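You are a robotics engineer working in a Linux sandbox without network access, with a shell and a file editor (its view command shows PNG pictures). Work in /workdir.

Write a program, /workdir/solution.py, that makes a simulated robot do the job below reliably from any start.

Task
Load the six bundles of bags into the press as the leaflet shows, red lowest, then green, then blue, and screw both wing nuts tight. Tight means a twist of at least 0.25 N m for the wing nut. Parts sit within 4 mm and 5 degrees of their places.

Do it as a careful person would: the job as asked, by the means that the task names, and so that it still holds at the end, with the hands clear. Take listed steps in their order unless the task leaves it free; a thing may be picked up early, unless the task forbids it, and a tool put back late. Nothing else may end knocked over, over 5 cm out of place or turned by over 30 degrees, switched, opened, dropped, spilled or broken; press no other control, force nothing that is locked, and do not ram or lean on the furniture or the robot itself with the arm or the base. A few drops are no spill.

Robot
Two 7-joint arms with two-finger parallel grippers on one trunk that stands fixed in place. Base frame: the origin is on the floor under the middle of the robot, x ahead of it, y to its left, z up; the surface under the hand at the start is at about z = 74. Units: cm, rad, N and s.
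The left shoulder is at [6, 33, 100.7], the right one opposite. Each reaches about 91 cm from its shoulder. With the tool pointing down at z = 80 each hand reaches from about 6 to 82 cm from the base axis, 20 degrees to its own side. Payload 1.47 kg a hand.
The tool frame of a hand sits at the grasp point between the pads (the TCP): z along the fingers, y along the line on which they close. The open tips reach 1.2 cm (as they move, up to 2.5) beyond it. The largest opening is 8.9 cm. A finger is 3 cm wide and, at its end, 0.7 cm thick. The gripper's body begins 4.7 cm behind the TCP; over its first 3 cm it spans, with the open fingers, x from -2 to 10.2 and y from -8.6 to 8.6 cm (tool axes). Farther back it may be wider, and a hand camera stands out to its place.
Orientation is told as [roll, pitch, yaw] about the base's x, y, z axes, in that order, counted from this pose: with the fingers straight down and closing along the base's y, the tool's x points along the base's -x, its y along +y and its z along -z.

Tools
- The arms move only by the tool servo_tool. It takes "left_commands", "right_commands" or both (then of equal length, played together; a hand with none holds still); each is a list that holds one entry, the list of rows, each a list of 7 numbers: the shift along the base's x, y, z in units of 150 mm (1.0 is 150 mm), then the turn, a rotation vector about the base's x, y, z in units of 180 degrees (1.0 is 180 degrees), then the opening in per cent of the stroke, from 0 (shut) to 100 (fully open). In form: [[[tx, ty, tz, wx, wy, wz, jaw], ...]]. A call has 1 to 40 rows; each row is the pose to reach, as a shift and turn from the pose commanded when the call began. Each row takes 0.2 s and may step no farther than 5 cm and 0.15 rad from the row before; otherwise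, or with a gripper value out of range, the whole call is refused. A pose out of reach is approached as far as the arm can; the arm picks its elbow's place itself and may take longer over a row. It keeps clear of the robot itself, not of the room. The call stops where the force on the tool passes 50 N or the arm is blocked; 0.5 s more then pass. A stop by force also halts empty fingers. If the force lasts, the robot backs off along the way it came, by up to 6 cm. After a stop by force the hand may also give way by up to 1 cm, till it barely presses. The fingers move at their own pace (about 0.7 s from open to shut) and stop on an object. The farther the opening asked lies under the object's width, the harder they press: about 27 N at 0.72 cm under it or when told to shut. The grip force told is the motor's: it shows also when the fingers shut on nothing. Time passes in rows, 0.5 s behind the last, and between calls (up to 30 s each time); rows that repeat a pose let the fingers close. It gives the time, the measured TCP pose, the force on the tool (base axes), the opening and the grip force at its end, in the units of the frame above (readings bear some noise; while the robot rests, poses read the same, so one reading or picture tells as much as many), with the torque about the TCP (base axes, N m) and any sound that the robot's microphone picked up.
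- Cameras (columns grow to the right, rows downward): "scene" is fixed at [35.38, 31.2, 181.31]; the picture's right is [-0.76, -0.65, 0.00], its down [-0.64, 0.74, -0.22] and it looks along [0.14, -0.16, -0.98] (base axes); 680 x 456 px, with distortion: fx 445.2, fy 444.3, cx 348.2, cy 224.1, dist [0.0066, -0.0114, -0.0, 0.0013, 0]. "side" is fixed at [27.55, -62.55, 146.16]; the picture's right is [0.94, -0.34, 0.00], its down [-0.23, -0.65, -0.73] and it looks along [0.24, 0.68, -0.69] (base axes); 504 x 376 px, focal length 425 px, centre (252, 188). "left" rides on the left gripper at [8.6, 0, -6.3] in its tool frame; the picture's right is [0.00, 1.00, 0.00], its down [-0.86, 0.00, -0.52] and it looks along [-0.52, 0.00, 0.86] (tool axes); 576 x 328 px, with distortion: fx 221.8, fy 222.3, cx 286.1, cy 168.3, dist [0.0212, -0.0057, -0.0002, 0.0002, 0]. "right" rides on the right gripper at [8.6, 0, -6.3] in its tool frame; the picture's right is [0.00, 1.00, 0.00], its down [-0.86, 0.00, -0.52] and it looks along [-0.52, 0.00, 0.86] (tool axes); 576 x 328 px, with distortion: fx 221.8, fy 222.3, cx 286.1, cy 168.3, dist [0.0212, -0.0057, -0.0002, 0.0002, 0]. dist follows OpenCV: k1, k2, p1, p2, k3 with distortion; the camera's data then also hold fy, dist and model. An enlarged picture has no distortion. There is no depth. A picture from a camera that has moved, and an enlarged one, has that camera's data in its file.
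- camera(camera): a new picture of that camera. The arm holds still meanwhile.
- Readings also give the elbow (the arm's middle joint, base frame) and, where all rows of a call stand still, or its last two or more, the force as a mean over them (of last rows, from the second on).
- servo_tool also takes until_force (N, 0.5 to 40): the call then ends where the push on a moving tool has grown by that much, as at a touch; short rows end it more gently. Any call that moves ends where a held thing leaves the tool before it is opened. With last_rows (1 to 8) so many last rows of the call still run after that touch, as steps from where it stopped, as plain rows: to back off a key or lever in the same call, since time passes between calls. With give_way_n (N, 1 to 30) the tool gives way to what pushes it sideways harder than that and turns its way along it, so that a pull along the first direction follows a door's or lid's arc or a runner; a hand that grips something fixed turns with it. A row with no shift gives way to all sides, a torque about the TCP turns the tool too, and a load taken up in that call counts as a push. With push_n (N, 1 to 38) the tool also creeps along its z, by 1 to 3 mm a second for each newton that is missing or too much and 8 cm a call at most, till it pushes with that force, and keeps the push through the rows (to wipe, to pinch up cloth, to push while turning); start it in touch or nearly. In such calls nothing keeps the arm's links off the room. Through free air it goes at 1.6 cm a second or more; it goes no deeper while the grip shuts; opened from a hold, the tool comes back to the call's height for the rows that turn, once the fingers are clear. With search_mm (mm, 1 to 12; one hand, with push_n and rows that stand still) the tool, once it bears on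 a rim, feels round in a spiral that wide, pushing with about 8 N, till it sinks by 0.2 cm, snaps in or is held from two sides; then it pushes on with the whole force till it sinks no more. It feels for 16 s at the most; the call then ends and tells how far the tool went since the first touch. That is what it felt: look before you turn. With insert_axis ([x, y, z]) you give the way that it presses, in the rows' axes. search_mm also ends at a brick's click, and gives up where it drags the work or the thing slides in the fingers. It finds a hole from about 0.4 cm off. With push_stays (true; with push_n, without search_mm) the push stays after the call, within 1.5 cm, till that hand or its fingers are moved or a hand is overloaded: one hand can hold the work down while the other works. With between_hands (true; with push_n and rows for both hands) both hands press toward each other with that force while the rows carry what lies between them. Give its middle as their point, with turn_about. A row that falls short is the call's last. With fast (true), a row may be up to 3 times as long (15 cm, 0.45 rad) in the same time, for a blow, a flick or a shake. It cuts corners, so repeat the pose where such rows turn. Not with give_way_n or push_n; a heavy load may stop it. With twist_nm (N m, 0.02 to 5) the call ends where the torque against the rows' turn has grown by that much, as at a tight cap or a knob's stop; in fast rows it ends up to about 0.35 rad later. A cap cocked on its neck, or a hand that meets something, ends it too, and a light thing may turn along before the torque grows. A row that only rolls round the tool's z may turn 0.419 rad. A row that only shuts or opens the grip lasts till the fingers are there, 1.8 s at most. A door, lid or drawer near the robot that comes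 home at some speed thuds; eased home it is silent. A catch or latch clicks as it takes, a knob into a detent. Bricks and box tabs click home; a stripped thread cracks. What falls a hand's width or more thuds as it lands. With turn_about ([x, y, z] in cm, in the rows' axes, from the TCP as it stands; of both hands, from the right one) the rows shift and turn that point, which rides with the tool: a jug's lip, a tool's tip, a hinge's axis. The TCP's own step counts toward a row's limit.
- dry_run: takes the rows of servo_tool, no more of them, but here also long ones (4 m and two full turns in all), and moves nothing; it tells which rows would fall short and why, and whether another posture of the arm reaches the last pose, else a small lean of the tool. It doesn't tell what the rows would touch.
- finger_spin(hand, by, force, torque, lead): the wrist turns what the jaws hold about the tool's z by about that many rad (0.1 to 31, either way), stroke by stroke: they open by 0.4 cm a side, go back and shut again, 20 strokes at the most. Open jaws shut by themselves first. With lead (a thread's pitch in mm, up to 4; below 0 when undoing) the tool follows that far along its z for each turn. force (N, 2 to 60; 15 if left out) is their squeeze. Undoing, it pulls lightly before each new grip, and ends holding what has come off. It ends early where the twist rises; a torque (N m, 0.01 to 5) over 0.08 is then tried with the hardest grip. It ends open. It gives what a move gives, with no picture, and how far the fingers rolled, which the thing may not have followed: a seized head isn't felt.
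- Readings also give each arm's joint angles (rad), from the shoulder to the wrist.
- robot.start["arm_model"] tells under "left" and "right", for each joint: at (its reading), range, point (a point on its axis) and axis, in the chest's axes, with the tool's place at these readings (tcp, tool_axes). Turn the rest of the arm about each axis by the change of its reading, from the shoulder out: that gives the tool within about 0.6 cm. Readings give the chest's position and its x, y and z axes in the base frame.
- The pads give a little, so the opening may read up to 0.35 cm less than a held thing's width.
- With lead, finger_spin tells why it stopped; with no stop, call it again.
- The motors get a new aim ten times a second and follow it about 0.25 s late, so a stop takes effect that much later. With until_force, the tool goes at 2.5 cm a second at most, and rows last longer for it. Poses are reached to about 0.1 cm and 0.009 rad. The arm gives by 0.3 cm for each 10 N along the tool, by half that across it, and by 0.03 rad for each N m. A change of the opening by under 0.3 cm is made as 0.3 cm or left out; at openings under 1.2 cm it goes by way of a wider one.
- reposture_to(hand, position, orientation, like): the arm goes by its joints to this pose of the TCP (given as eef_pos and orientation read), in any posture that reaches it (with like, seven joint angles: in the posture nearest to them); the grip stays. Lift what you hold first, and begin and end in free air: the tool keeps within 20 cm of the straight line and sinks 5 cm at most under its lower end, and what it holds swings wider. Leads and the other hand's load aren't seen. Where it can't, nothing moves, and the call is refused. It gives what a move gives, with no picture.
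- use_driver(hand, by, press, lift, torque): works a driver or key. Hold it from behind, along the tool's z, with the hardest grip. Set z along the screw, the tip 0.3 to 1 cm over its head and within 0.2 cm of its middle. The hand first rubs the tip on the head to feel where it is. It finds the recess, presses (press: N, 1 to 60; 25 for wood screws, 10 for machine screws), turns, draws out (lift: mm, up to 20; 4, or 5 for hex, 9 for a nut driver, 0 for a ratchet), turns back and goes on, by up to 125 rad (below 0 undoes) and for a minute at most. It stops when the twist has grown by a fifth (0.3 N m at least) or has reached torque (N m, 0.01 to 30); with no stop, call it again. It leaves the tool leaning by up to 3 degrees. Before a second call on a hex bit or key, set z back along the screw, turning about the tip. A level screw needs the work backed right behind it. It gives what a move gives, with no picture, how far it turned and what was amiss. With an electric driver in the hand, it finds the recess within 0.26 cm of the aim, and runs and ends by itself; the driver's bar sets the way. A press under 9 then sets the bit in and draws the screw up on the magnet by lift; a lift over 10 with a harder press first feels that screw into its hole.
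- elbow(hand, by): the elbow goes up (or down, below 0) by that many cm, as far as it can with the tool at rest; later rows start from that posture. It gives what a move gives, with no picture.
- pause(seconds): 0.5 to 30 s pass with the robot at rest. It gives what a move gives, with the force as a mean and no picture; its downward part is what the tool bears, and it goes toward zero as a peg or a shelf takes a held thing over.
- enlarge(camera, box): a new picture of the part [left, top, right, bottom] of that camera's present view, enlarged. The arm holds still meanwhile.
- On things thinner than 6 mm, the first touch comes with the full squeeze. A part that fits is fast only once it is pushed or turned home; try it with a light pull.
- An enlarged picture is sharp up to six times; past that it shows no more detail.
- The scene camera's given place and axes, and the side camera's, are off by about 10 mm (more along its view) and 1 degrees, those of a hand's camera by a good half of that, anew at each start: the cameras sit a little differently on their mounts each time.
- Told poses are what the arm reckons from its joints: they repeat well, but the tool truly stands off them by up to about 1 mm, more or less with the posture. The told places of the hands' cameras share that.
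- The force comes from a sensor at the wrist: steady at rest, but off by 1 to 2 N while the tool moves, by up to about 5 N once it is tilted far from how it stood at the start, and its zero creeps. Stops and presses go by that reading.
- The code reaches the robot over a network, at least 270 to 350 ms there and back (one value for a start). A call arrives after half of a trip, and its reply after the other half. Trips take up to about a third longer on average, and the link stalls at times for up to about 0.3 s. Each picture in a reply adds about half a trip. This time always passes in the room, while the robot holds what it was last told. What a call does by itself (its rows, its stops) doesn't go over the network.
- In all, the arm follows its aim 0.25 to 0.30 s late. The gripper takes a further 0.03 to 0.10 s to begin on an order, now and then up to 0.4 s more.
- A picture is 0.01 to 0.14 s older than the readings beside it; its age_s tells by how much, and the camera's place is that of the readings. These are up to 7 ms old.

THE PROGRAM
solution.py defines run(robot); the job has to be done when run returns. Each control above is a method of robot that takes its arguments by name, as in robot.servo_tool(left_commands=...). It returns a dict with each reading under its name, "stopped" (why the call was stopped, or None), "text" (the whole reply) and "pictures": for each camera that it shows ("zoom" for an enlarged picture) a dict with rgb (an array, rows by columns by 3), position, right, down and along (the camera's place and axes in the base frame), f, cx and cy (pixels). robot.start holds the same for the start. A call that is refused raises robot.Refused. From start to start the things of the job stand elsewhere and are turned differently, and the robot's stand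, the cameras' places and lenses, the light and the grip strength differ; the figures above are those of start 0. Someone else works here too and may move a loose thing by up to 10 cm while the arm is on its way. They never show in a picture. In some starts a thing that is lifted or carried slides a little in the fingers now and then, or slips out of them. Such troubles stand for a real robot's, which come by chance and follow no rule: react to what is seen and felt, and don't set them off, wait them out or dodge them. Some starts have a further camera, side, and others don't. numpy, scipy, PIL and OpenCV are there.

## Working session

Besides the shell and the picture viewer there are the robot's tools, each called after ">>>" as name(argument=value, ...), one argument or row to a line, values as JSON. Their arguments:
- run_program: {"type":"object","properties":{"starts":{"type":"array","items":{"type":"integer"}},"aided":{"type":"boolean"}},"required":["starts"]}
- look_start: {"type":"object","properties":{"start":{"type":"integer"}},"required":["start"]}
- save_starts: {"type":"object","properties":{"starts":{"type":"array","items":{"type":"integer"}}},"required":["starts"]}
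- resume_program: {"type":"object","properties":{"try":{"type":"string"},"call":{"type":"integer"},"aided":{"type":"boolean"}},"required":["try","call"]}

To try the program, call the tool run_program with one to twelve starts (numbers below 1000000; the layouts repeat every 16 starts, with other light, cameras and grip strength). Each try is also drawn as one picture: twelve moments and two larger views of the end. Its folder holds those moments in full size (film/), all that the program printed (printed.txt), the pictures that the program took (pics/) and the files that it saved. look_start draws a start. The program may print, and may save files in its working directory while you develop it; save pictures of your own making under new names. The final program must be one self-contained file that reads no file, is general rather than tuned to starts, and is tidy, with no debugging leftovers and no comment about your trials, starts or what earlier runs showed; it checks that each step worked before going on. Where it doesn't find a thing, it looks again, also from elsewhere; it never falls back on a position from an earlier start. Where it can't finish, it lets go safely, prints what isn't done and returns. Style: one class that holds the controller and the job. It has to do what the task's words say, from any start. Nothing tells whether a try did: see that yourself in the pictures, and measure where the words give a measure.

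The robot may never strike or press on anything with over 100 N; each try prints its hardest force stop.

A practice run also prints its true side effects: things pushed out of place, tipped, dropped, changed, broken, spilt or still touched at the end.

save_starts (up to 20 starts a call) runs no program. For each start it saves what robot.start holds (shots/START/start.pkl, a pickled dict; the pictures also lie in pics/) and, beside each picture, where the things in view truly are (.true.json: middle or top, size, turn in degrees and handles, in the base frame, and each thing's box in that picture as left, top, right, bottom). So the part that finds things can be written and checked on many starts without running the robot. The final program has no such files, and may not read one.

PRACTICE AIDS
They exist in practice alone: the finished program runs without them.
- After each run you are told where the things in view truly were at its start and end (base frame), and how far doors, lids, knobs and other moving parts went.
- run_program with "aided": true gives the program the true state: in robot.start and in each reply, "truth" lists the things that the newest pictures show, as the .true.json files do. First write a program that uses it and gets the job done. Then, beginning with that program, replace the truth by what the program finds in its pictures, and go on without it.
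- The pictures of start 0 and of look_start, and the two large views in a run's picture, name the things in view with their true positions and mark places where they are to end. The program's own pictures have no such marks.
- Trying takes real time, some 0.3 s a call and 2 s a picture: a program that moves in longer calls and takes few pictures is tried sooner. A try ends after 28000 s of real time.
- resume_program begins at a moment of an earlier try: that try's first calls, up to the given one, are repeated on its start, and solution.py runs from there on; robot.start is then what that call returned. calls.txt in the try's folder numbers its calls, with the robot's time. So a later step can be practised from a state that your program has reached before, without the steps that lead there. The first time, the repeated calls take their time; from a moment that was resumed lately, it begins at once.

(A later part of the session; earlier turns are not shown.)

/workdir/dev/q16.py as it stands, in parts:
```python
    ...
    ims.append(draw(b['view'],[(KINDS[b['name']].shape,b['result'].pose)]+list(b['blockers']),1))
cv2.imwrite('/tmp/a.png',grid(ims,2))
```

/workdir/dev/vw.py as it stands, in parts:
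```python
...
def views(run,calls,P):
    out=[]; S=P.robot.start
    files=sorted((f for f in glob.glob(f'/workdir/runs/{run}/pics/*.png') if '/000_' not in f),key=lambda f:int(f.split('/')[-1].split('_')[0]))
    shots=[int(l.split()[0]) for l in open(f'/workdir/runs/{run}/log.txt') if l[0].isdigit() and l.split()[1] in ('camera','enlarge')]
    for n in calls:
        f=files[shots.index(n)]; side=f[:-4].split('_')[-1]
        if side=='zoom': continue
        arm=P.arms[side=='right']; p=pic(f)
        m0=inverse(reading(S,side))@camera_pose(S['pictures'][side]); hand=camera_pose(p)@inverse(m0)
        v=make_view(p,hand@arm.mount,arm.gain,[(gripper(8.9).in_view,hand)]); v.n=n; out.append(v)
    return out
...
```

>>> run_program(
  starts=[1008,1009,1010,1011,1012,1013,1014,1015,1016,1017,1018,1019],
)

```text
start 1008: the program ran to its end; ended at 2757 s after 970 calls; force stops 2, the hardest at 52 N; side effects: none; picture: runs/032_start1008/film.png
truly, at the start (base frame, cm): press bed middle [63.4, 10.9, 83.1], turned -85.0 degrees; red banded bundle middle [62.8, 47.6, 75.1], turned 90.0 degrees; red banded bundle middle [59.4, -16.8, 75.1], turned 83.0 degrees; press board middle [43.3, 35.3, 74.8], turned 105.0 degrees; green banded bundle middle [60.2, -7.4, 75.1], turned -109.0 degrees; green banded bundle middle [59.5, 36.5, 75.1], turned -46.0 degrees; press board middle [36.0, -20.0, 74.8], turned 129.0 degrees; blue banded bundle middle [63.6, 26.4, 75.1], turned -93.0 degrees; blue banded bundle middle [67.3, -26.2, 75.1], turned 0.0 degrees; top board middle [40.8, 10.2, 75.1], turned -126.0 degrees; press beam middle [74.3, 35.8, 74.8], turned -92.0 degrees; rubber buffer middle [73.9, 17.6, 74.9], turned 142.0 degrees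; rubber buffer middle [73.7, 8.2, 74.9], turned 12.0 degrees; washer middle [74.6, -6.3, 75.9], turned -90.0 degrees; washer middle [74.6, -12.3, 75.9], turned -90.0 degrees; wing nut middle [84.9, -7.7, 74.9], turned 64.0 degrees
truly, at the end (base frame, cm): press bed middle [63.5, 10.8, 83.1], turned -86.0 degrees; red banded bundle middle [63.3, 14.5, 77.1], turned 94.0 degrees; red banded bundle middle [63.8, 7.2, 77.1], turned 94.0 degrees; press board middle [63.5, 10.9, 79.0], turned 94.0 degrees; green banded bundle middle [63.7, 7.3, 80.1], turned -86.0 degrees; green banded bundle middle [63.2, 14.6, 80.1], turned 94.0 degrees; press board middle [63.5, 10.9, 82.0], turned -86.0 degrees; blue banded bundle middle [63.8, 7.4, 83.1], turned -86.0 degrees; blue banded bundle middle [63.2, 14.6, 83.1], turned 94.0 degrees; top board middle [63.5, 10.8, 85.3], turned -86.0 degrees; press beam middle [63.5, 10.9, 87.3], turned 95.0 degrees; rubber buffer middle [64.2, 2.0, 89.0], turned -2.0 degrees; rubber buffer middle [62.9, 19.6, 89.0], turned -59.0 degrees; washer middle [62.8, 19.6, 90.0], turned -122.0 degrees; washer middle [64.3, 2.1, 90.0], turned -40.0 degrees; wing nut middle [62.9, 19.6, 92.2], turned -114.0 degrees
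Trouble: stopped in row 7 (left hand): the held thing left the tool; the commanded pose is now the measured one.
Trouble: the beam has shifted in the fingers.
Trouble: stopped in row 8 (right hand): the held thing left the tool; the commanded pose is now the measured one.
Trouble: stopped in row 1 (right hand): the force on the tool passed its limit at 50 N (the readings are from after the stop); the commanded pose is now the measured one.
Trouble: stopped (right hand): the held thing left the tool; the commanded pose is now the measured one.
Trouble: stopped in row 4 (left hand): the held thing left the tool; the commanded pose is now the measured one.
Trouble: the nut is not in the fingers.
Trouble: stopped in row 3 (left hand): the force on the tool passed its limit at 52 N (the readings are from after the stop); the commanded pose is now the measured one.
Trouble: stopped (right hand): the held thing left the tool; the commanded pose is now the measured one.
Trouble: stopped (right hand): the held thing left the tool; the commanded pose is now the measured one.
Trouble: stopped in row 4 (right hand): the held thing left the tool; the commanded pose is now the measured one.
Trouble: the nut is not as it was.
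Trouble: a nut has rolled onto one wing.
Trouble: stopped in row 5 (left hand): the held thing left the tool; the commanded pose is now the measured one.
Trouble: the nut did not slide along.
Trouble: the nut did not slide along.
Trouble: the nut did not slide along.
Trouble: the nut did not slide along.
Trouble: the nut did not slide along.
Trouble: the nut did not slide along.
Trouble: the nut is not as it was.
Trouble: there is no way to fetch a nut.
Trouble: the nut is not as it was.
Trouble: there is no way to fetch a nut.
Giving up, as there is no way to fetch a nut. Not done: loading the nut layer, tightening the wing nuts.

start 1009: the program ran to its end; ended at 2023 s after 544 calls; force stops 0; side effects: none; picture: runs/032_start1009/film.png
truly, at the start (base frame, cm): press bed middle [64.5, 4.2, 83.1], turned -90.0 degrees; red banded bundle middle [62.0, 36.4, 75.1], turned -85.0 degrees; red banded bundle middle [84.5, -28.6, 75.1], turned 66.0 degrees; press board middle [42.2, 35.5, 74.8], turned 129.0 degrees; green banded bundle middle [74.7, 8.0, 75.1], turned -178.0 degrees; green banded bundle middle [64.5, 26.4, 75.1], turned -8.0 degrees; press board middle [37.5, -16.9, 74.8], turned -48.0 degrees; blue banded bundle middle [63.2, 44.2, 75.1], turned 90.0 degrees; blue banded bundle middle [63.2, -34.2, 75.1], turned -96.0 degrees; top board middle [42.7, 14.1, 75.1], turned 12.0 degrees; press beam middle [74.1, 28.3, 74.8], turned -89.0 degrees; rubber buffer middle [47.5, 0.2, 74.9], turned 123.0 degrees; rubber buffer middle [62.3, -21.2, 74.9], turned 19.0 degrees; washer middle [74.9, -10.3, 75.9], turned -91.0 degrees; washer middle [74.7, -16.3, 75.9], turned -91.0 degrees; wing nut middle [54.7, -10.6, 74.9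], turned 112.0 degrees
truly, at the end (base frame, cm): press bed middle [64.5, 4.2, 83.1], turned -90.0 degrees; red banded bundle middle [64.4, 0.5, 77.1], turned 90.0 degrees; red banded bundle middle [64.5, 7.8, 77.1], turned 90.0 degrees; press board middle [42.2, 35.5, 74.8], turned 129.0 degrees; green banded bundle middle [73.2, 0.8, 75.1], turned -180.0 degrees; green banded bundle middle [64.5, 7.8, 80.1], turned 90.0 degrees; press board middle [64.5, 4.1, 79.0], turned 90.0 degrees; blue banded bundle middle [63.2, 44.2, 75.1], turned 90.0 degrees; blue banded bundle middle [63.2, -34.2, 75.1], turned -96.0 degrees; top board middle [42.7, 14.1, 75.1], turned 12.0 degrees; press beam middle [42.1, -7.0, 74.8], turned 90.0 degrees; rubber buffer middle [47.5, 0.2, 74.9], turned 123.0 degrees; rubber buffer middle [62.3, -21.2, 74.9], turned 19.0 degrees; washer middle [74.9, -10.3, 75.9], turned -91.0 degrees; washer middle [74.7, -16.3, 75.9], turned -91.0 degrees; wing nut middle [54.7, -10.6, 74.9], turned 112.0 degrees
Trouble: there is no way to fetch a green bundle.
Trouble: there is no way to fetch a green bundle.
Trouble: there is no way to fetch a green bundle.
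Trouble: there is no way to fetch a green bundle.
Trouble: there is no way to fetch a green bundle.
Trouble: there is no way to fetch a green bundle.
Trouble: there is no way to fetch a green bundle.
Trouble: there is no way to fetch a green bundle.
Trouble: there is no way to fetch a green bundle.
Trouble: there is no way to fetch a green bundle.
Trouble: the green bundle is not as it was.
Trouble: there is no way to fetch a green bundle.
Trouble: there is no way to fetch a green bundle.
Trouble: the green bundle is not as it was.
Trouble: there is no way to fetch a green bundle.
Trouble: the green bundle is not as it was.
Trouble: there is no way to fetch a green bundle.
Trouble: there is no way to fetch a green bundle.
Trouble: the green bundle has tilted.
Trouble: there is no way to fetch a green bundle.
Trouble: there is no way to fetch a green bundle.
Giving up, as there is no way to fetch a green bundle. Not done: loading the green bundle layer, loading the board layer, loading the blue bundle layer, loading the top board layer, loading the beam layer, loading the buffer layer, loading the washer layer, loading the nut layer, tightening the wing nuts.

start 1010: the program ran to its end; ended at 2109 s after 691 calls; force stops 0; side effects: none; picture: runs/032_start1010/film.png
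truly, at the start (base frame, cm): press bed middle [63.9, 15.6, 83.1], turned -97.0 degrees; red banded bundle middle [65.4, 51.2, 75.1], turned -68.0 degrees; red banded bundle middle [88.3, -29.7, 75.1], turned -41.0 degrees; press board middle [41.9, 45.0, 74.8], turned 170.0 degrees; green banded bundle middle [59.5, -7.0, 75.1], turned -73.0 degrees; green banded bundle middle [62.5, 40.3, 75.1], turned 135.0 degrees; press board middle [41.7, -14.2, 74.8], turned 129.0 degrees; blue banded bundle middle [64.5, 31.2, 75.1], turned -90.0 degrees; blue banded bundle middle [62.8, -21.2, 75.1], turned -6.0 degrees; top board middle [45.5, 20.6, 75.1], turned -119.0 degrees; press beam middle [75.0, 39.8, 74.8], turned -85.0 degrees; rubber buffer middle [74.9, 22.1, 74.9], turned 128.0 degrees; rubber buffer middle [75.9, 7.3, 74.9], turned 25.0 degrees; washer middle [73.1, 0.0, 75.9], turned -87.0 degrees; washer middle [73.4, -6.0, 75.9], turned -87.0 degrees; wing nut middle [51.7, 2.5, 74.9], turned -51.0 degrees
truly, at the end (base frame, cm): press bed middle [63.9, 15.6, 83.1], turned -97.0 degrees; red banded bundle middle [64.4, 19.2, 77.1], turned -97.0 degrees; red banded bundle middle [63.4, 12.1, 77.1], turned -97.0 degrees; press board middle [63.9, 15.7, 79.0], turned -97.0 degrees; green banded bundle middle [63.6, 12.0, 80.1], turned -97.0 degrees; green banded bundle middle [64.4, 19.3, 80.1], turned 83.0 degrees; press board middle [63.9, 15.7, 82.0], turned -97.0 degrees; blue banded bundle middle [64.4, 19.2, 83.1], turned -97.0 degrees; blue banded bundle middle [63.4, 12.0, 83.1], turned 83.0 degrees; top board middle [63.9, 15.6, 85.3], turned -97.0 degrees; press beam middle [63.9, 15.6, 87.3], turned -98.0 degrees; rubber buffer middle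 [70.2, 4.2, 74.9], turned -92.0 degrees; rubber buffer middle [65.0, 24.4, 89.0], turned -100.0 degrees; washer middle [73.1, 0.0, 75.9], turned -87.0 degrees; washer middle [73.4, -6.0, 75.9], turned -87.0 degrees; wing nut middle [42.2, 7.8, 74.9], turned 128.0 degrees
Trouble: the buffer can't be made out in its seat.
Trouble: there is no way to fetch a buffer.
Trouble: there is no way to fetch a buffer.
Trouble: there is no way to fetch a buffer.
Trouble: the nut does not go down to its place.
Trouble: there is no way to fetch a buffer.
Trouble: there is no way to fetch a buffer.
Trouble: there is no way to fetch a buffer.
Trouble: the buffer did not slide along.
Trouble: there is no way to fetch a buffer.
Trouble: there is no way to fetch a buffer.
Trouble: there is no way to fetch a buffer.
Trouble: there is no way to fetch a buffer.
Trouble: there is no way to fetch a buffer.
Trouble: there is no way to fetch a buffer.
Trouble: there is no way to fetch a buffer.
Trouble: there is no way to fetch a buffer.
Trouble: there is no way to fetch a buffer.
Trouble: there is no way to fetch a buffer.
Trouble: there is no way to fetch a buffer.
Trouble: there is no way to fetch a buffer.
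Giving up, as there is no way to fetch a buffer. Not done: loading the buffer layer, loading the washer layer, loading the nut layer, tightening the wing nuts.

start 1011: the program ran to its end; ended at 1706 s after 721 calls; force stops 0; side effects: none; picture: runs/032_start1011/film.png
truly, at the start (base frame, cm): press bed middle [64.1, 1.1, 83.1], turned -93.0 degrees; red banded bundle middle [63.5, 42.3, 75.1], turned -100.0 degrees; red banded bundle middle [83.8, -41.1, 75.1], turned -37.0 degrees; press board middle [45.0, 32.2, 74.8], turned 63.0 degrees; green banded bundle middle [56.1, -40.2, 75.1], turned 100.0 degrees; green banded bundle middle [63.0, 32.9, 75.1], turned -111.0 degrees; press board middle [36.7, -18.4, 74.8], turned -1.0 degrees; blue banded bundle middle [68.1, 22.5, 75.1], turned 64.0 degrees; blue banded bundle middle [60.1, -17.4, 75.1], turned -171.0 degrees; top board middle [50.8, 4.2, 75.1], turned -90.0 degrees; press beam middle [82.2, 33.9, 74.8], turned 63.0 degrees; rubber buffer middle [59.7, 17.9, 74.9], turned -94.0 degrees; rubber buffer middle [37.2, 4.1, 74.9], turned 25.0 degrees; washer middle [74.6, -11.3, 75.9], turned -90.0 degrees; washer middle [74.6, -17.3, 75.9], turned -90.0 degrees; wing nut middle [58.5, -29.8, 74.9], turned 102.0 degrees
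truly, at the end (base frame, cm): press bed middle [64.1, 1.1, 83.1], turned -93.0 degrees; red banded bundle middle [63.9, -2.5, 77.1], turned 86.0 degrees; red banded bundle middle [64.4, 4.8, 77.1], turned -93.0 degrees; press board middle [64.2, 1.2, 81.9], turned 87.0 degrees; green banded bundle middle [64.4, 4.9, 80.0], turned -93.0 degrees; green banded bundle middle [64.0, -2.5, 80.0], turned -93.0 degrees; press board middle [64.2, 1.2, 79.0], turned 87.0 degrees; blue banded bundle middle [64.1, -2.4, 82.9], turned 86.0 degrees; blue banded bundle middle [64.5, 4.7, 83.0], turned 87.0 degrees; top board middle [64.2, 1.2, 85.2], turned -93.0 degrees; press beam middle [64.2, 1.1, 87.1], turned -93.0 degrees; rubber buffer middle [63.7, -7.6, 88.8], turned -12.0 degrees; rubber buffer middle [64.8, 9.9, 88.9], turned 169.0 degrees; washer middle [63.7, -7.7, 89.8], turned -61.0 degrees; washer middle [64.8, 9.9, 89.9], turned -103.0 degrees; wing nut middle [64.7, 9.9, 91.3], turned 126.0 degrees
Trouble: the green bundle is not as it was.
Trouble: the nut has shifted in the fingers.
The press is loaded and both wing nuts are tight.

start 1012: the program ran to its end; ended at 1961 s after 820 calls; force stops 0; side effects: none; picture: runs/032_start1012/film.png
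truly, at the start (base frame, cm): press bed middle [61.1, 3.1, 83.1], turned -95.0 degrees; red banded bundle middle [62.7, 40.6, 75.1], turned -54.0 degrees; red banded bundle middle [64.5, -20.8, 75.1], turned -90.0 degrees; press board middle [35.8, 23.7, 74.8], turned 60.0 degrees; green banded bundle middle [84.0, -30.5, 75.1], turned 158.0 degrees; green banded bundle middle [60.0, 29.2, 75.1], turned -103.0 degrees; press board middle [39.1, -19.5, 74.8], turned -171.0 degrees; blue banded bundle middle [61.8, 20.1, 75.1], turned -88.0 degrees; blue banded bundle middle [74.4, -38.7, 75.1], turned -178.0 degrees; top board middle [37.8, -0.3, 75.1], turned 27.0 degrees; press beam middle [73.4, 34.4, 74.8], turned -89.0 degrees; rubber buffer middle [84.6, 31.4, 74.9], turned 9.0 degrees; rubber buffer middle [73.2, 8.6, 74.9], turned -118.0 degrees; washer middle [73.0, -9.0, 75.9], turned -88.0 degrees; washer middle [73.2, -15.0, 75.9], turned -88.0 degrees; wing nut middle [62.8, -27.1, 74.9], turned -38.0 degrees
truly, at the end (base frame, cm): press bed middle [61.0, 3.1, 83.1], turned -95.0 degrees; red banded bundle middle [61.3, 6.8, 77.1], turned -95.0 degrees; red banded bundle middle [60.8, -0.5, 77.1], turned -94.0 degrees; press board middle [61.1, 3.2, 81.9], turned 85.0 degrees; green banded bundle middle [61.5, 6.8, 80.0], turned 85.0 degrees; green banded bundle middle [60.6, -0.4, 80.0], turned 85.0 degrees; press board middle [61.1, 3.1, 79.0], turned -95.0 degrees; blue banded bundle middle [60.8, -0.4, 82.9], turned 85.0 degrees; blue banded bundle middle [61.4, 6.7, 83.0], turned 85.0 degrees; top board middle [61.0, 3.2, 85.2], turned 86.0 degrees; press beam middle [61.1, 3.2, 87.1], turned 85.0 degrees; rubber buffer middle [61.8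, 11.8, 88.9], turned 88.0 degrees; rubber buffer middle [60.4, -5.6, 88.8], turned 31.0 degrees; washer middle [61.7, 11.9, 89.9], turned -78.0 degrees; washer middle [60.4, -5.7, 89.8], turned -88.0 degrees; wing nut middle [60.3, -5.7, 91.2], turned 169.0 degrees
Trouble: stopped in row 5 (left hand): the held thing left the tool; the commanded pose is now the measured one.
Trouble: stopped in row 7 (left hand): the held thing left the tool; the commanded pose is now the measured one.
Trouble: stopped in row 8 (right hand): the held thing left the tool; the commanded pose is now the measured one.
The press is loaded and both wing nuts are tight.

start 1013: the program ran to its end; ended at 1853 s after 799 calls; force stops 0; side effects: none; picture: runs/032_start1013/film.png
truly, at the start (base frame, cm): press bed middle [62.0, 3.7, 83.1], turned -90.0 degrees; red banded bundle middle [62.6, 38.1, 75.1], turned -79.0 degrees; red banded bundle middle [66.0, -21.0, 75.1], turned -98.0 degrees; press board middle [39.9, 28.6, 74.8], turned -122.0 degrees; green banded bundle middle [62.1, -12.6, 75.1], turned -100.0 degrees; green banded bundle middle [64.5, 29.8, 75.1], turned -87.0 degrees; press board middle [42.4, -21.2, 74.8], turned -151.0 degrees; blue banded bundle middle [62.5, 20.7, 75.1], turned 64.0 degrees; blue banded bundle middle [62.5, -29.4, 75.1], turned -78.0 degrees; top board middle [44.8, 3.1, 75.1], turned -75.0 degrees; press beam middle [74.8, 29.9, 74.8], turned -95.0 degrees; rubber buffer middle [72.4, 4.9, 74.9], turned 152.0 degrees; rubber buffer middle [72.5, -1.5, 74.9], turned -103.0 degrees; washer middle [74.6, -11.3, 75.9], turned -90.0 degrees; washer middle [74.6, -17.3, 75.9], turned -90.0 degrees; wing nut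 middle [64.8, -41.6, 74.9], turned 21.0 degrees
truly, at the end (base frame, cm): press bed middle [62.0, 3.7, 83.1], turned -90.0 degrees; red banded bundle middle [62.1, 7.4, 77.1], turned -90.0 degrees; red banded bundle middle [62.1, 0.1, 77.1], turned -90.0 degrees; press board middle [62.0, 3.6, 81.9], turned -90.0 degrees; green banded bundle middle [62.1, 7.4, 80.0], turned 90.0 degrees; green banded bundle middle [62.2, 0.1, 80.0], turned -90.0 degrees; press board middle [62.1, 3.7, 79.0], turned 90.0 degrees; blue banded bundle middle [62.2, 0.0, 83.0], turned 90.0 degrees; blue banded bundle middle [61.9, 7.1, 83.0], turned -90.0 degrees; top board middle [62.1, 3.7, 85.2], turned -90.0 degrees; press beam middle [62.0, 3.7, 87.2], turned -90.0 degrees; rubber buffer middle [62.1, -5.1, 88.9], turned -119.0 degrees; rubber buffer middle [62.1, 12.4, 88.9], turned -175.0 degrees; washer middle [62.1, 12.5, 89.9], turned -128.0 degrees; washer middle [62.2, -5.2, 89.9], turned -85.0 degrees; wing nut middle [62.1, -5.1, 91.3], turned 148.0 degrees
Trouble: the buffer is not as it was.
Trouble: stopped in row 5 (left hand): the held thing left the tool; the commanded pose is now the measured one.
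Trouble: stopped (left hand): the held thing left the tool; the commanded pose is now the measured one.
Trouble: a nut has rolled onto one wing.
The press is loaded and both wing nuts are tight.

start 1014: the program ran to its end; ended at 1575 s after 695 calls; force stops 0; side effects: none; picture: runs/032_start1014/film.png
truly, at the start (base frame, cm): press bed middle [64.2, 5.7, 83.1], turned -90.0 degrees; red banded bundle middle [60.0, 38.8, 75.1], turned -30.0 degrees; red banded bundle middle [65.4, -22.6, 75.1], turned -91.0 degrees; press board middle [40.1, 28.0, 74.8], turned -45.0 degrees; green banded bundle middle [57.1, -14.6, 75.1], turned -97.0 degrees; green banded bundle middle [59.1, 28.7, 75.1], turned -94.0 degrees; press board middle [36.9, -23.3, 74.8], turned -103.0 degrees; blue banded bundle middle [63.9, 20.8, 75.1], turned -93.0 degrees; blue banded bundle middle [72.8, -41.1, 75.1], turned 180.0 degrees; top board middle [43.0, -1.1, 75.1], turned -174.0 degrees; press beam middle [73.8, 32.8, 74.8], turned -95.0 degrees; rubber buffer middle [74.9, 5.2, 74.9], turned -54.0 degrees; rubber buffer middle [89.3, -22.5, 74.9], turned 1.0 degrees; washer middle [73.9, -8.3, 75.9], turned -86.0 degrees; washer middle [74.3, -14.3, 75.9], turned -86.0 degrees; wing nut middle [49.0, -29.2, 74.9], turned 42.0 degrees
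truly, at the end (base frame, cm): press bed middle [64.2, 5.7, 83.1], turned -90.0 degrees; red banded bundle middle [64.2, 2.0, 77.1], turned -90.0 degrees; red banded bundle middle [64.3, 9.3, 77.1], turned -90.0 degrees; press board middle [64.2, 5.8, 79.0], turned -90.0 degrees; green banded bundle middle [64.3, 2.1, 80.0], turned -90.0 degrees; green banded bundle middle [64.1, 9.4, 80.0], turned 90.0 degrees; press board middle [64.2, 5.8, 81.9], turned 90.0 degrees; blue banded bundle middle [64.2, 2.2, 83.0], turned -90.0 degrees; blue banded bundle middle [64.3, 9.5, 83.0], turned -90.0 degrees; top board middle [64.3, 5.8, 85.2], turned 89.0 degrees; press beam middle [64.3, 5.7, 87.2], turned 90.0 degrees; rubber buffer middle [64.3, 14.6, 88.9], turned 53.0 degrees; rubber buffer middle [64.2, -3.1, 88.8], turned 71.0 degrees; washer middle [64.3, 14.6, 89.9], turned -108.0 degrees; washer middle [64.3, -3.1, 89.9], turned -86.0 degrees; wing nut middle [64.3, 14.5, 91.3], turned 109.0 degrees
The press is loaded and both wing nuts are tight.

start 1015: the program ran to its end; ended at 1696 s after 744 calls; force stops 0; side effects: none; picture: runs/032_start1015/film.png
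truly, at the start (base frame, cm): press bed middle [64.9, 4.2, 83.1], turned -92.0 degrees; red banded bundle middle [85.3, 39.0, 75.1], turned 120.0 degrees; red banded bundle middle [64.8, -12.2, 75.1], turned -109.0 degrees; press board middle [42.4, 26.3, 74.8], turned -151.0 degrees; green banded bundle middle [88.6, -29.4, 75.1], turned 7.0 degrees; green banded bundle middle [65.3, 41.3, 75.1], turned 109.0 degrees; press board middle [47.6, -20.5, 74.8], turned 92.0 degrees; blue banded bundle middle [62.7, 24.6, 75.1], turned -90.0 degrees; blue banded bundle middle [64.6, -26.3, 75.1], turned -51.0 degrees; top board middle [48.0, 3.8, 75.1], turned -93.0 degrees; press beam middle [74.2, 29.2, 74.8], turned -90.0 degrees; rubber buffer middle [60.7, 33.5, 74.9], turned 180.0 degrees; rubber buffer middle [76.1, -1.9, 74.9], turned -75.0 degrees; washer middle [74.6, -11.3, 75.9], turned -90.0 degrees; washer middle [74.6, -17.3, 75.9], turned -90.0 degrees; wing nut middle [63.7, -36.6, 74.9], turned 27.0 degrees
truly, at the end (base frame, cm): press bed middle [64.9, 4.2, 83.1], turned -92.0 degrees; red banded bundle middle [64.8, 0.5, 77.1], turned 88.0 degrees; red banded bundle middle [65.1, 7.9, 77.1], turned -92.0 degrees; press board middle [64.9, 4.2, 79.0], turned 88.0 degrees; green banded bundle middle [65.1, 7.8, 80.0], turned 88.0 degrees; green banded bundle middle [64.9, 0.5, 80.0], turned 88.0 degrees; press board middle [64.8, 4.3, 81.9], turned -92.0 degrees; blue banded bundle middle [65.0, 7.9, 83.0], turned -92.0 degrees; blue banded bundle middle [64.7, 0.6, 82.9], turned -92.0 degrees; top board middle [65.0, 4.2, 85.2], turned -92.0 degrees; press beam middle [64.9, 4.2, 87.1], turned -92.0 degrees; rubber buffer middle [65.2,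 13.1, 88.9], turned -142.0 degrees; rubber buffer middle [64.6, -4.5, 88.8], turned -71.0 degrees; washer middle [65.2, 13.1, 89.9], turned -131.0 degrees; washer middle [64.6, -4.6, 89.8], turned -5.0 degrees; wing nut middle [65.2, 13.0, 91.3], turned 128.0 degrees
Trouble: the nut does not go down to its place.
The press is loaded and both wing nuts are tight.

start 1016: the program ran to its end; ended at 1552 s after 668 calls; force stops 0; side effects: none; picture: runs/032_start1016/film.png
truly, at the start (base frame, cm): press bed middle [63.8, 13.1, 83.1], turned -88.0 degrees; red banded bundle middle [64.6, 51.3, 75.1], turned -160.0 degrees; red banded bundle middle [84.7, -19.1, 75.1], turned 94.0 degrees; press board middle [44.8, 42.4, 74.8], turned 57.0 degrees; green banded bundle middle [55.5, -4.0, 75.1], turned -102.0 degrees; green banded bundle middle [63.8, 39.8, 75.1], turned -69.0 degrees; press board middle [40.7, -17.2, 74.8], turned 86.0 degrees; blue banded bundle middle [64.0, 30.4, 75.1], turned -94.0 degrees; blue banded bundle middle [55.1, -25.4, 75.1], turned -146.0 degrees; top board middle [44.5, 15.8, 75.1], turned 71.0 degrees; press beam middle [75.2, 39.2, 74.8], turned -94.0 degrees; rubber buffer middle [73.6, 18.9, 74.9], turned 68.0 degrees; rubber buffer middle [74.2, 12.8, 74.9], turned 139.0 degrees; washer middle [74.6, -1.3, 75.9], turned -90.0 degrees; washer middle [74.6, -7.3, 75.9], turned -90.0 degrees; wing nut middle [61.6, -13.7, 74.9], turned 172.0 degrees
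truly, at the end (base frame, cm): press bed middle [63.8, 13.1, 83.1], turned -88.0 degrees; red banded bundle middle [63.7, 16.7, 77.1], turned 92.0 degrees; red banded bundle middle [64.0, 9.5, 77.1], turned 92.0 degrees; press board middle [63.9, 13.1, 79.0], turned 92.0 degrees; green banded bundle middle [63.7, 16.7, 80.0], turned -88.0 degrees; green banded bundle middle [64.0, 9.4, 80.0], turned -88.0 degrees; press board middle [63.8, 13.0, 81.9], turned -88.0 degrees; blue banded bundle middle [63.9, 9.3, 83.0], turned -87.0 degrees; blue banded bundle middle [63.7, 16.7, 83.0], turned -88.0 degrees; top board middle [63.8, 13.0, 85.2], turned 92.0 degrees; press beam middle [63.8, 13.0, 87.2], turned -88.0 degrees; rubber buffer middle [64.1, 4.3, 88.9], turned 54.0 degrees; rubber buffer middle [63.5, 21.8, 88.8], turned -76.0 degrees; washer middle [63.4, 21.8, 89.9], turned -109.0 degrees; washer middle [64.2, 4.3, 89.9], turned -83.0 degrees; wing nut middle [64.1, 4.3, 91.3], turned 104.0 degrees
The press is loaded and both wing nuts are tight.

start 1017: the program ran to its end; ended at 1378 s after 589 calls; force stops 0; side effects: none; picture: runs/032_start1017/film.png
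truly, at the start (base frame, cm): press bed middle [60.8, 4.4, 83.1], turned -89.0 degrees; red banded bundle middle [65.6, 37.1, 75.1], turned 101.0 degrees; red banded bundle middle [60.8, -25.4, 75.1], turned 1.0 degrees; press board middle [48.1, 32.4, 74.8], turned -79.0 degrees; green banded bundle middle [61.4, -15.0, 75.1], turned -110.0 degrees; green banded bundle middle [65.6, 24.4, 75.1], turned -97.0 degrees; press board middle [40.1, -21.6, 74.8], turned -53.0 degrees; blue banded bundle middle [87.8, 36.6, 75.1], turned -157.0 degrees; blue banded bundle middle [83.1, -30.7, 75.1], turned 160.0 degrees; top board middle [38.9, 4.9, 75.1], turned 63.0 degrees; press beam middle [74.2, 29.2, 74.8], turned -90.0 degrees; rubber buffer middle [71.6, 10.0, 74.9], turned 168.0 degrees; rubber buffer middle [89.2, -21.0, 74.9], turned 103.0 degrees; washer middle [74.6, -11.3, 75.9], turned -90.0 degrees; washer middle [74.6, -17.3, 75.9], turned -90.0 degrees; wing nut middle [58.6, -35.9, 74.9], turned -49.0 degrees
truly, at the end (base frame, cm): press bed middle [60.6, 4.5, 83.1], turned -90.0 degrees; red banded bundle middle [60.6, 0.8, 77.1], turned 90.0 degrees; red banded bundle middle [60.7, 8.2, 77.1], turned -90.0 degrees; press board middle [60.6, 4.4, 82.0], turned -90.0 degrees; green banded bundle middle [60.7, 0.7, 80.1], turned 89.0 degrees; green banded bundle middle [60.8, 8.0, 80.1], turned -90.0 degrees; press board middle [60.7, 4.4, 79.0], turned -91.0 degrees; blue banded bundle middle [60.5, 0.7, 83.1], turned 90.0 degrees; blue banded bundle middle [60.5, 8.0, 83.1], turned 89.0 degrees; top board middle [60.7, 4.5, 86.2], turned 90.0 degrees; press beam middle [60.7, 4.5, 88.2], turned -90.0 degrees; rubber buffer middle [60.6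, -4.3, 90.6], turned 155.0 degrees; rubber buffer middle [60.7, 13.3, 89.2], turned 173.0 degrees; washer middle [60.8, 13.3, 90.2], turned -113.0 degrees; washer middle [60.7, -4.3, 91.7], turned -79.0 degrees; wing nut middle [61.0, -4.7, 93.3], turned 130.0 degrees
Trouble: stopped in row 7 (left hand): the held thing left the tool; the commanded pose is now the measured one.
Trouble: stopped in row 6 (right hand): the held thing left the tool; the commanded pose is now the measured one.
Trouble: the nut does not go down to its place.
Trouble: there is no place to put the nut.
Trouble: there is no place to put the nut.
Trouble: there is no place to put the nut.
Trouble: there is no place to put the nut.
Trouble: there is no place to put the nut.
Trouble: there is no place to put the nut.
Trouble: there is no place to put the nut.
Trouble: there is no place to put the nut.
Trouble: there is no place to put the nut.
Trouble: there is no place to put the nut.
Trouble: there is no place to put the nut.
Trouble: there is no place to put the nut.
Trouble: there is no place to put the nut.
Trouble: there is no place to put the nut.
Trouble: there is no place to put the nut.
Trouble: there is no place to put the nut.
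Trouble: there is no place to put the nut.
Trouble: there is no place to put the nut.
Trouble: there is no place to put the nut.
Giving up, as there is no place to put the nut. Not done: loading the nut layer, tightening the wing nuts.

start 1018: the program ran to its end; ended at 1671 s after 723 calls; force stops 0; side effects: none; picture: runs/032_start1018/film.png
truly, at the start (base frame, cm): press bed middle [63.4, 2.9, 83.1], turned -89.0 degrees; red banded bundle middle [61.4, 39.1, 75.1], turned -155.0 degrees; red banded bundle middle [60.7, -24.7, 75.1], turned -77.0 degrees; press board middle [43.4, 30.4, 74.8], turned 172.0 degrees; green banded bundle middle [63.4, -16.9, 75.1], turned -87.0 degrees; green banded bundle middle [62.1, 28.4, 75.1], turned -87.0 degrees; press board middle [35.0, -7.4, 74.8], turned -93.0 degrees; blue banded bundle middle [63.7, 18.7, 75.1], turned -98.0 degrees; blue banded bundle middle [64.4, -37.1, 75.1], turned -55.0 degrees; top board middle [39.8, 12.8, 75.1], turned -176.0 degrees; press beam middle [73.6, 30.3, 74.8], turned -94.0 degrees; rubber buffer middle [73.5, 9.1, 74.9], turned 6.0 degrees; rubber buffer middle [51.5, -14.5, 74.9], turned -178.0 degrees; washer middle [73.6, -16.8, 75.9], turned -89.0 degrees; washer middle [73.6, -22.8, 75.9], turned -89.0 degrees; wing nut middle [81.8, -26.8, 74.9], turned 50.0 degrees
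truly, at the end (base frame, cm): press bed middle [63.4, 2.9, 83.1], turned -89.0 degrees; red banded bundle middle [63.5, -0.8, 77.1], turned 91.0 degrees; red banded bundle middle [63.3, 6.6, 77.1], turned -89.0 degrees; press board middle [63.4, 2.9, 81.9], turned -89.0 degrees; green banded bundle middle [63.4, -0.7, 80.0], turned -88.0 degrees; green banded bundle middle [63.3, 6.7, 80.0], turned -88.0 degrees; press board middle [63.4, 3.0, 79.0], turned 91.0 degrees; blue banded bundle middle [63.4, 6.6, 83.0], turned -89.0 degrees; blue banded bundle middle [63.5, -0.7, 83.0], turned 91.0 degrees; top board middle [63.4, 2.9, 85.2], turned 91.0 degrees; press beam middle [63.4, 2.9, 87.2], turned -89.0 degrees; rubber buffer middle [63.6, -5.9, 88.9], turned -176.0 degrees; rubber buffer middle [63.2, 11.7, 88.9], turned -7.0 degrees; washer middle [63.2, 11.8, 89.9], turned -59.0 degrees; washer middle [63.6, -6.0, 89.9], turned -61.0 degrees; wing nut middle [63.6, -5.9, 91.3], turned 154.0 degrees
Trouble: a nut has rolled onto one wing.
The press is loaded and both wing nuts are tight.

start 1019: the program ran to its end; ended at 1699 s after 726 calls; force stops 0; side effects: none; picture: runs/032_start1019/film.png
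truly, at the start (base frame, cm): press bed middle [63.3, 4.2, 83.1], turned -87.0 degrees; red banded bundle middle [54.5, 40.0, 75.1], turned -98.0 degrees; red banded bundle middle [39.4, -26.8, 75.1], turned 100.0 degrees; press board middle [35.7, 22.9, 74.8], turned -152.0 degrees; green banded bundle middle [64.5, -13.8, 75.1], turned 23.0 degrees; green banded bundle middle [63.4, 31.5, 75.1], turned -101.0 degrees; press board middle [43.1, -11.3, 74.8], turned -180.0 degrees; blue banded bundle middle [62.9, 21.7, 75.1], turned -98.0 degrees; blue banded bundle middle [52.3, -32.0, 75.1], turned -135.0 degrees; top board middle [40.4, 5.6, 75.1], turned 4.0 degrees; press beam middle [74.2, 30.3, 74.8], turned -83.0 degrees; rubber buffer middle [73.7, 16.2, 74.9], turned 75.0 degrees; rubber buffer middle [73.8, 10.5, 74.9], turned 16.0 degrees; washer middle [73.6, -14.1, 75.9], turned -91.0 degrees; washer middle [73.5, -20.1, 75.9], turned -91.0 degrees; wing nut middle [53.2, -20.5, 74.9], turned -7.0 degrees
truly, at the end (base frame, cm): press bed middle [63.3, 4.2, 83.1], turned -87.0 degrees; red banded bundle middle [63.6, 0.6, 77.1], turned 94.0 degrees; red banded bundle middle [63.0, 7.9, 77.1], turned -87.0 degrees; press board middle [63.4, 4.1, 81.9], turned 94.0 degrees; green banded bundle middle [63.1, 7.9, 80.0], turned -87.0 degrees; green banded bundle middle [63.3, 0.6, 80.0], turned 93.0 degrees; press board middle [63.2, 4.1, 79.0], turned -87.0 degrees; blue banded bundle middle [63.6, 0.5, 83.0], turned -87.0 degrees; blue banded bundle middle [63.2, 7.8, 83.0], turned 94.0 degrees; top board middle [63.3, 4.2, 85.2], turned -86.0 degrees; press beam middle [63.3, 4.1, 87.2], turned -87.0 degrees; rubber buffer middle [63.8,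 -4.6, 88.9], turned -170.0 degrees; rubber buffer middle [62.8, 12.9, 88.9], turned -98.0 degrees; washer middle [63.8, -4.6, 89.9], turned -100.0 degrees; washer middle [62.8, 13.0, 89.9], turned -82.0 degrees; wing nut middle [62.7, 12.9, 91.3], turned 109.0 degrees
Trouble: stopped (right hand): the held thing left the tool; the commanded pose is now the measured one.
Trouble: the red bundle has tilted.
Trouble: stopped in row 6 (right hand): the held thing left the tool; the commanded pose is now the measured one.
The press is loaded and both wing nuts are tight.
```

```bash
cd /workdir; cp solution.py /tmp/sol_032.py; ls runs/032_start1017 runs/032_start1017/pics | head -20; ls runs/032_start1017/pics | wc -l; sed -n 1,12p runs/032_start1017/calls.txt | cut -c1-250
```

```text
runs/032_start1017:
calls.txt
film
film.png
pics
printed.txt
solution.py

runs/032_start1017/pics:
000_left.json
000_left.png
000_right.json
000_right.png
000_scene.json
000_scene.png
000_side.json
000_side.png
005_left.json
005_left.png
009_left.json
246
1 3.9 s reposture_to
2 7.5 s reposture_to
3 10.0 s reposture_to
4 10.4 s camera
5 13.9 s reposture_to
6 17.8 s reposture_to
7 18.2 s camera
8 21.3 s reposture_to
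9 21.7 s camera
10 25.0 s reposture_to
11 25.4 s camera
12 28.5 s reposture_to
```

View /workdir/runs/032_start1017/film.png

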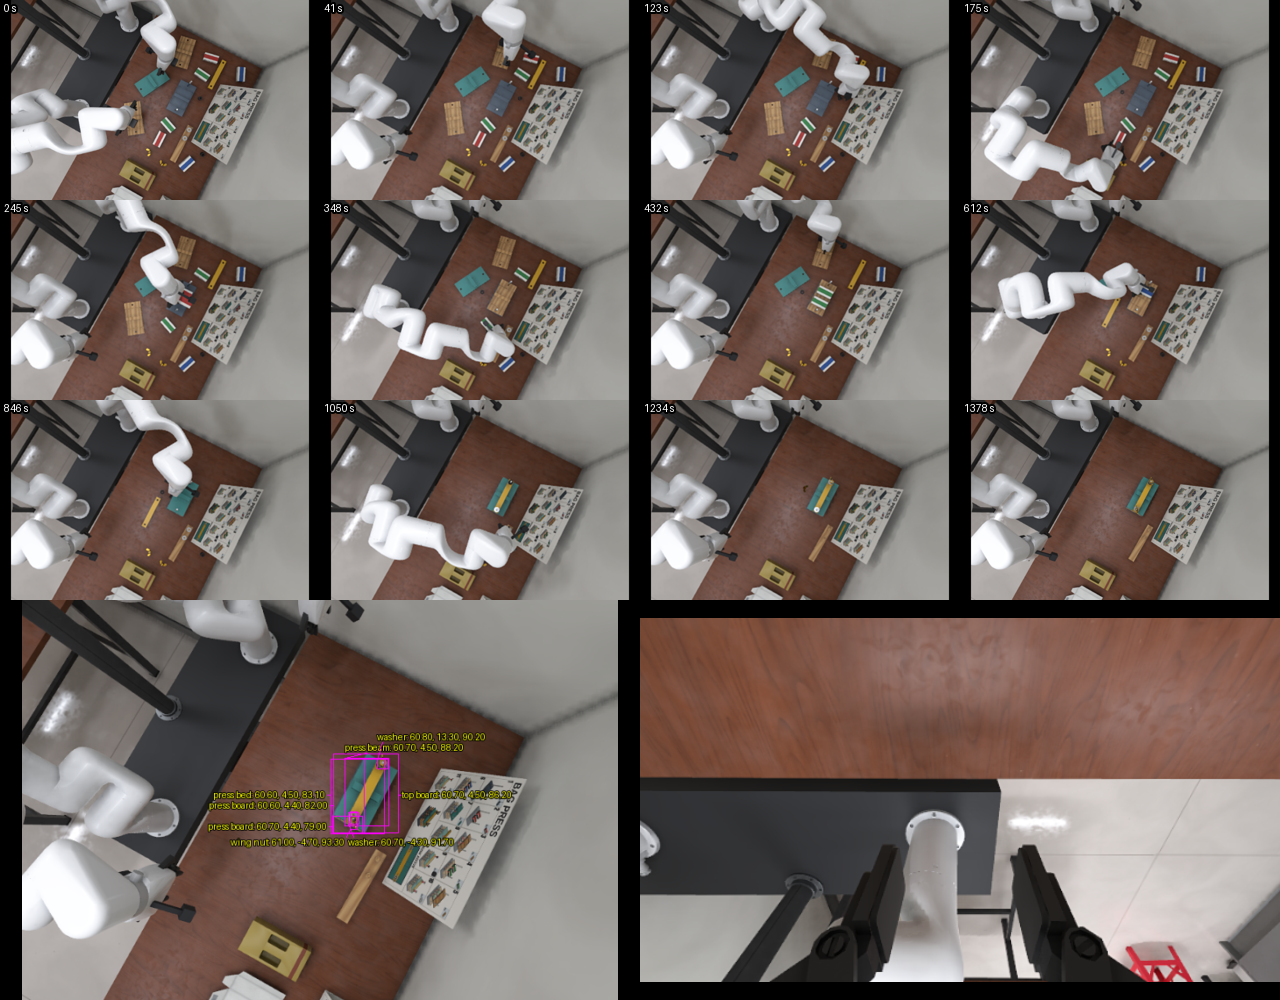

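```bash
cd /workdir; cat > dev/mo.py <<'E'
import sys,glob,cv2,numpy as np,re
run=sys.argv[1]; t0,t1=float(sys.argv[2]),float(sys.argv[3]); cols=int(sys.argv[4]) if len(sys.argv)>4 else 4; W=1400//cols
calls=[l.split() for l in open(f'/workdir/runs/{run}/calls.txt')]
pics=sorted([f for f in glob.glob(f'/workdir/runs/{run}/pics/*.png') if not f.split('/')[-1].startswith('000')],key=lambda f:int(f.split('/')[-1].split('_')[0]))
T={int(c[0]):float(c[1]) for c in calls}
ims=[]
for f in pics:
    n=int(f.split('/')[-1].split('_')[0]); t=T.get(n-1,T.get(n,0))
    if t0<=t<=t1:
        im=cv2.imread(f); im=cv2.resize(im,(W,W*328//576),interpolation=cv2.INTER_AREA); cv2.putText(im,f.split('/')[-1][:-4]+f' {t:.0f}s',(3,14),0,0.5,(0,255,255),1); ims.append(im)
ims=ims[::max(1,-(-len(ims)//24))]
H=ims[0].shape[0]; M=np.zeros((-(-len(ims)//cols)*H,cols*W,3),np.uint8)
for k,i in enumerate(ims): M[k//cols*H:k//cols*H+H,k%cols*W:k%cols*W+W]=i
cv2.imwrite('/tmp/a.png',M)
E
python dev/mo.py 032_start1017 800 980; awk '$2>820 && $2<900' runs/032_start1017/calls.txt | cut -c1-200 | tr '\n' ';'; cat runs/032_start1017/pics/005_left.json | head -c 600
```

```text
334 821.5 s servo_tool;335 823.5 s reposture_to;336 823.9 s camera;337 825.8 s servo_tool;338 826.2 s camera;339 828.7 s servo_tool;340 837.5 s servo_tool;341 839.1 s servo_tool;342 841.1 s servo_tool;343 843.4 s servo_tool;344 843.9 s camera;345 846.1 s servo_tool;346 850.2 s reposture_to;347 851.7 s servo_tool;348 855.2 s reposture_to;349 858.5 s servo_tool;350 858.9 s camera;351 860.7 s servo_tool;352 865.1 s servo_tool;353 865.5 s camera;354 867.4 s servo_tool;355 869.7 s servo_tool;356 871.8 s servo_tool;357 874.3 s servo_tool;358 877.1 s reposture_to;359 877.5 s camera;360 880.2 s servo_tool;361 880.6 s camera;362 882.5 s servo_tool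;363 886.0 s servo_tool;364 887.6 s servo_tool;365 894.6 s servo_tool;366 896.1 s servo_tool;367 898.1 s servo_tool;{"position": [50.42, 18.07, 121.04], "right": [-0.3234, -0.9463, -0.0011], "down": [-0.9463, 0.3234, 0.0021], "along": [-0.0016, 0.0018, -1.0], "f": 221.8, "cx": 286.1, "cy": 168.3, "fy": 222.3, "dist": [0.0212, -0.0057, -0.0002, 0.0002, 0], "model": "radial", "age_s": 0.05}
```

View /tmp/a.png

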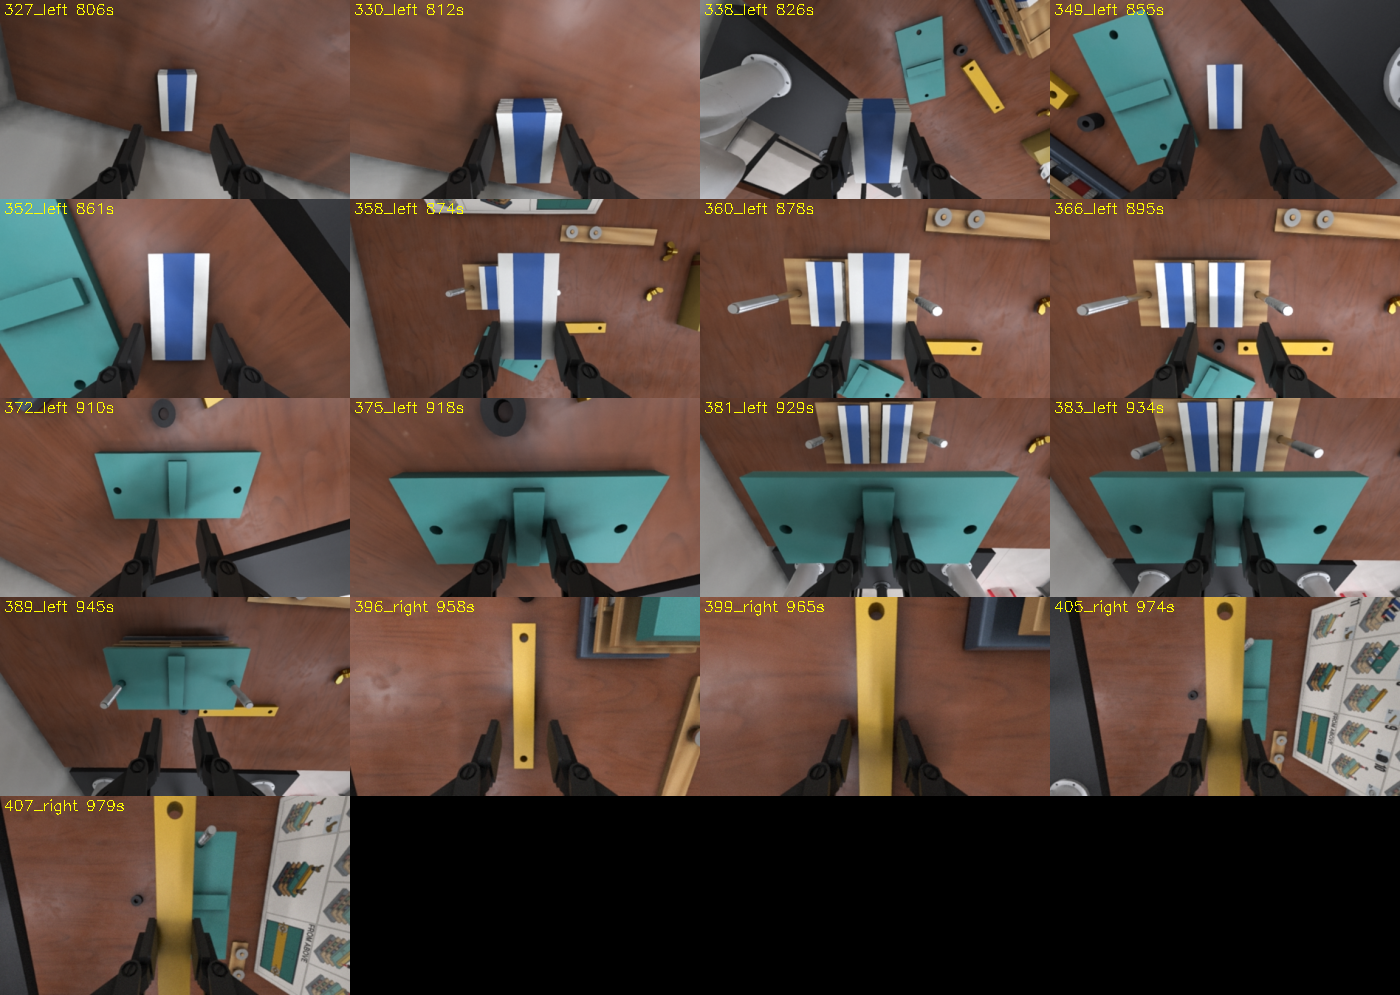

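```bash
cd /workdir; python dev/mo.py 032_start1017 975 1290; awk '$1>=366 && $1<=440' runs/032_start1017/calls.txt | sed 's/servo_tool/S/; s/reposture_to/R/; s/ s / /' | tr '\n' ';'
```

```text
366 896.1 S;367 898.1 S;368 900.2 S;369 900.7 camera;370 903.0 S;371 910.1 S;372 914.8 R;373 917.3 S;374 917.7 enlarge;375 919.5 S;376 923.8 S;377 924.1 enlarge;378 925.9 S;379 926.3 enlarge;380 928.9 S;381 930.9 S;382 933.5 S;383 936.8 R;384 937.2 enlarge;385 939.1 S;386 939.4 enlarge;387 941.2 S;388 944.6 S;389 946.5 S;390 950.6 S;391 952.1 S;392 954.0 S;393 955.7 S;394 956.1 enlarge;395 958.0 S;396 960.2 S;397 962.5 R;398 965.0 S;399 965.4 enlarge;400 967.1 S;401 971.5 S;402 971.9 enlarge;403 973.7 S;404 974.1 enlarge;405 976.6 S;406 978.7 S;407 981.2 S;408 983.1 R;409 983.5 enlarge;410 985.4 S;411 985.8 enlarge;412 987.7 S;413 992.7 S;414 994.3 S;415 996.2 S;416 997.9 S;417 998.3 enlarge;418 1000.5 S;419 1004.6 S;420 1007.4 R;421 1009.9 S;422 1010.3 enlarge;423 1012.0 S;424 1016.4 S;425 1016.8 enlarge;426 1019.2 S;427 1021.6 S;428 1023.7 S;429 1026.2 S;430 1028.0 R;431 1028.4 enlarge;432 1030.4 S;433 1030.7 enlarge;434 1032.5 S;435 1037.4 S;436 1039.0 S;437 1040.8 S;438 1042.5 S;439 1043.0 enlarge;440 1045.1 S;
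```

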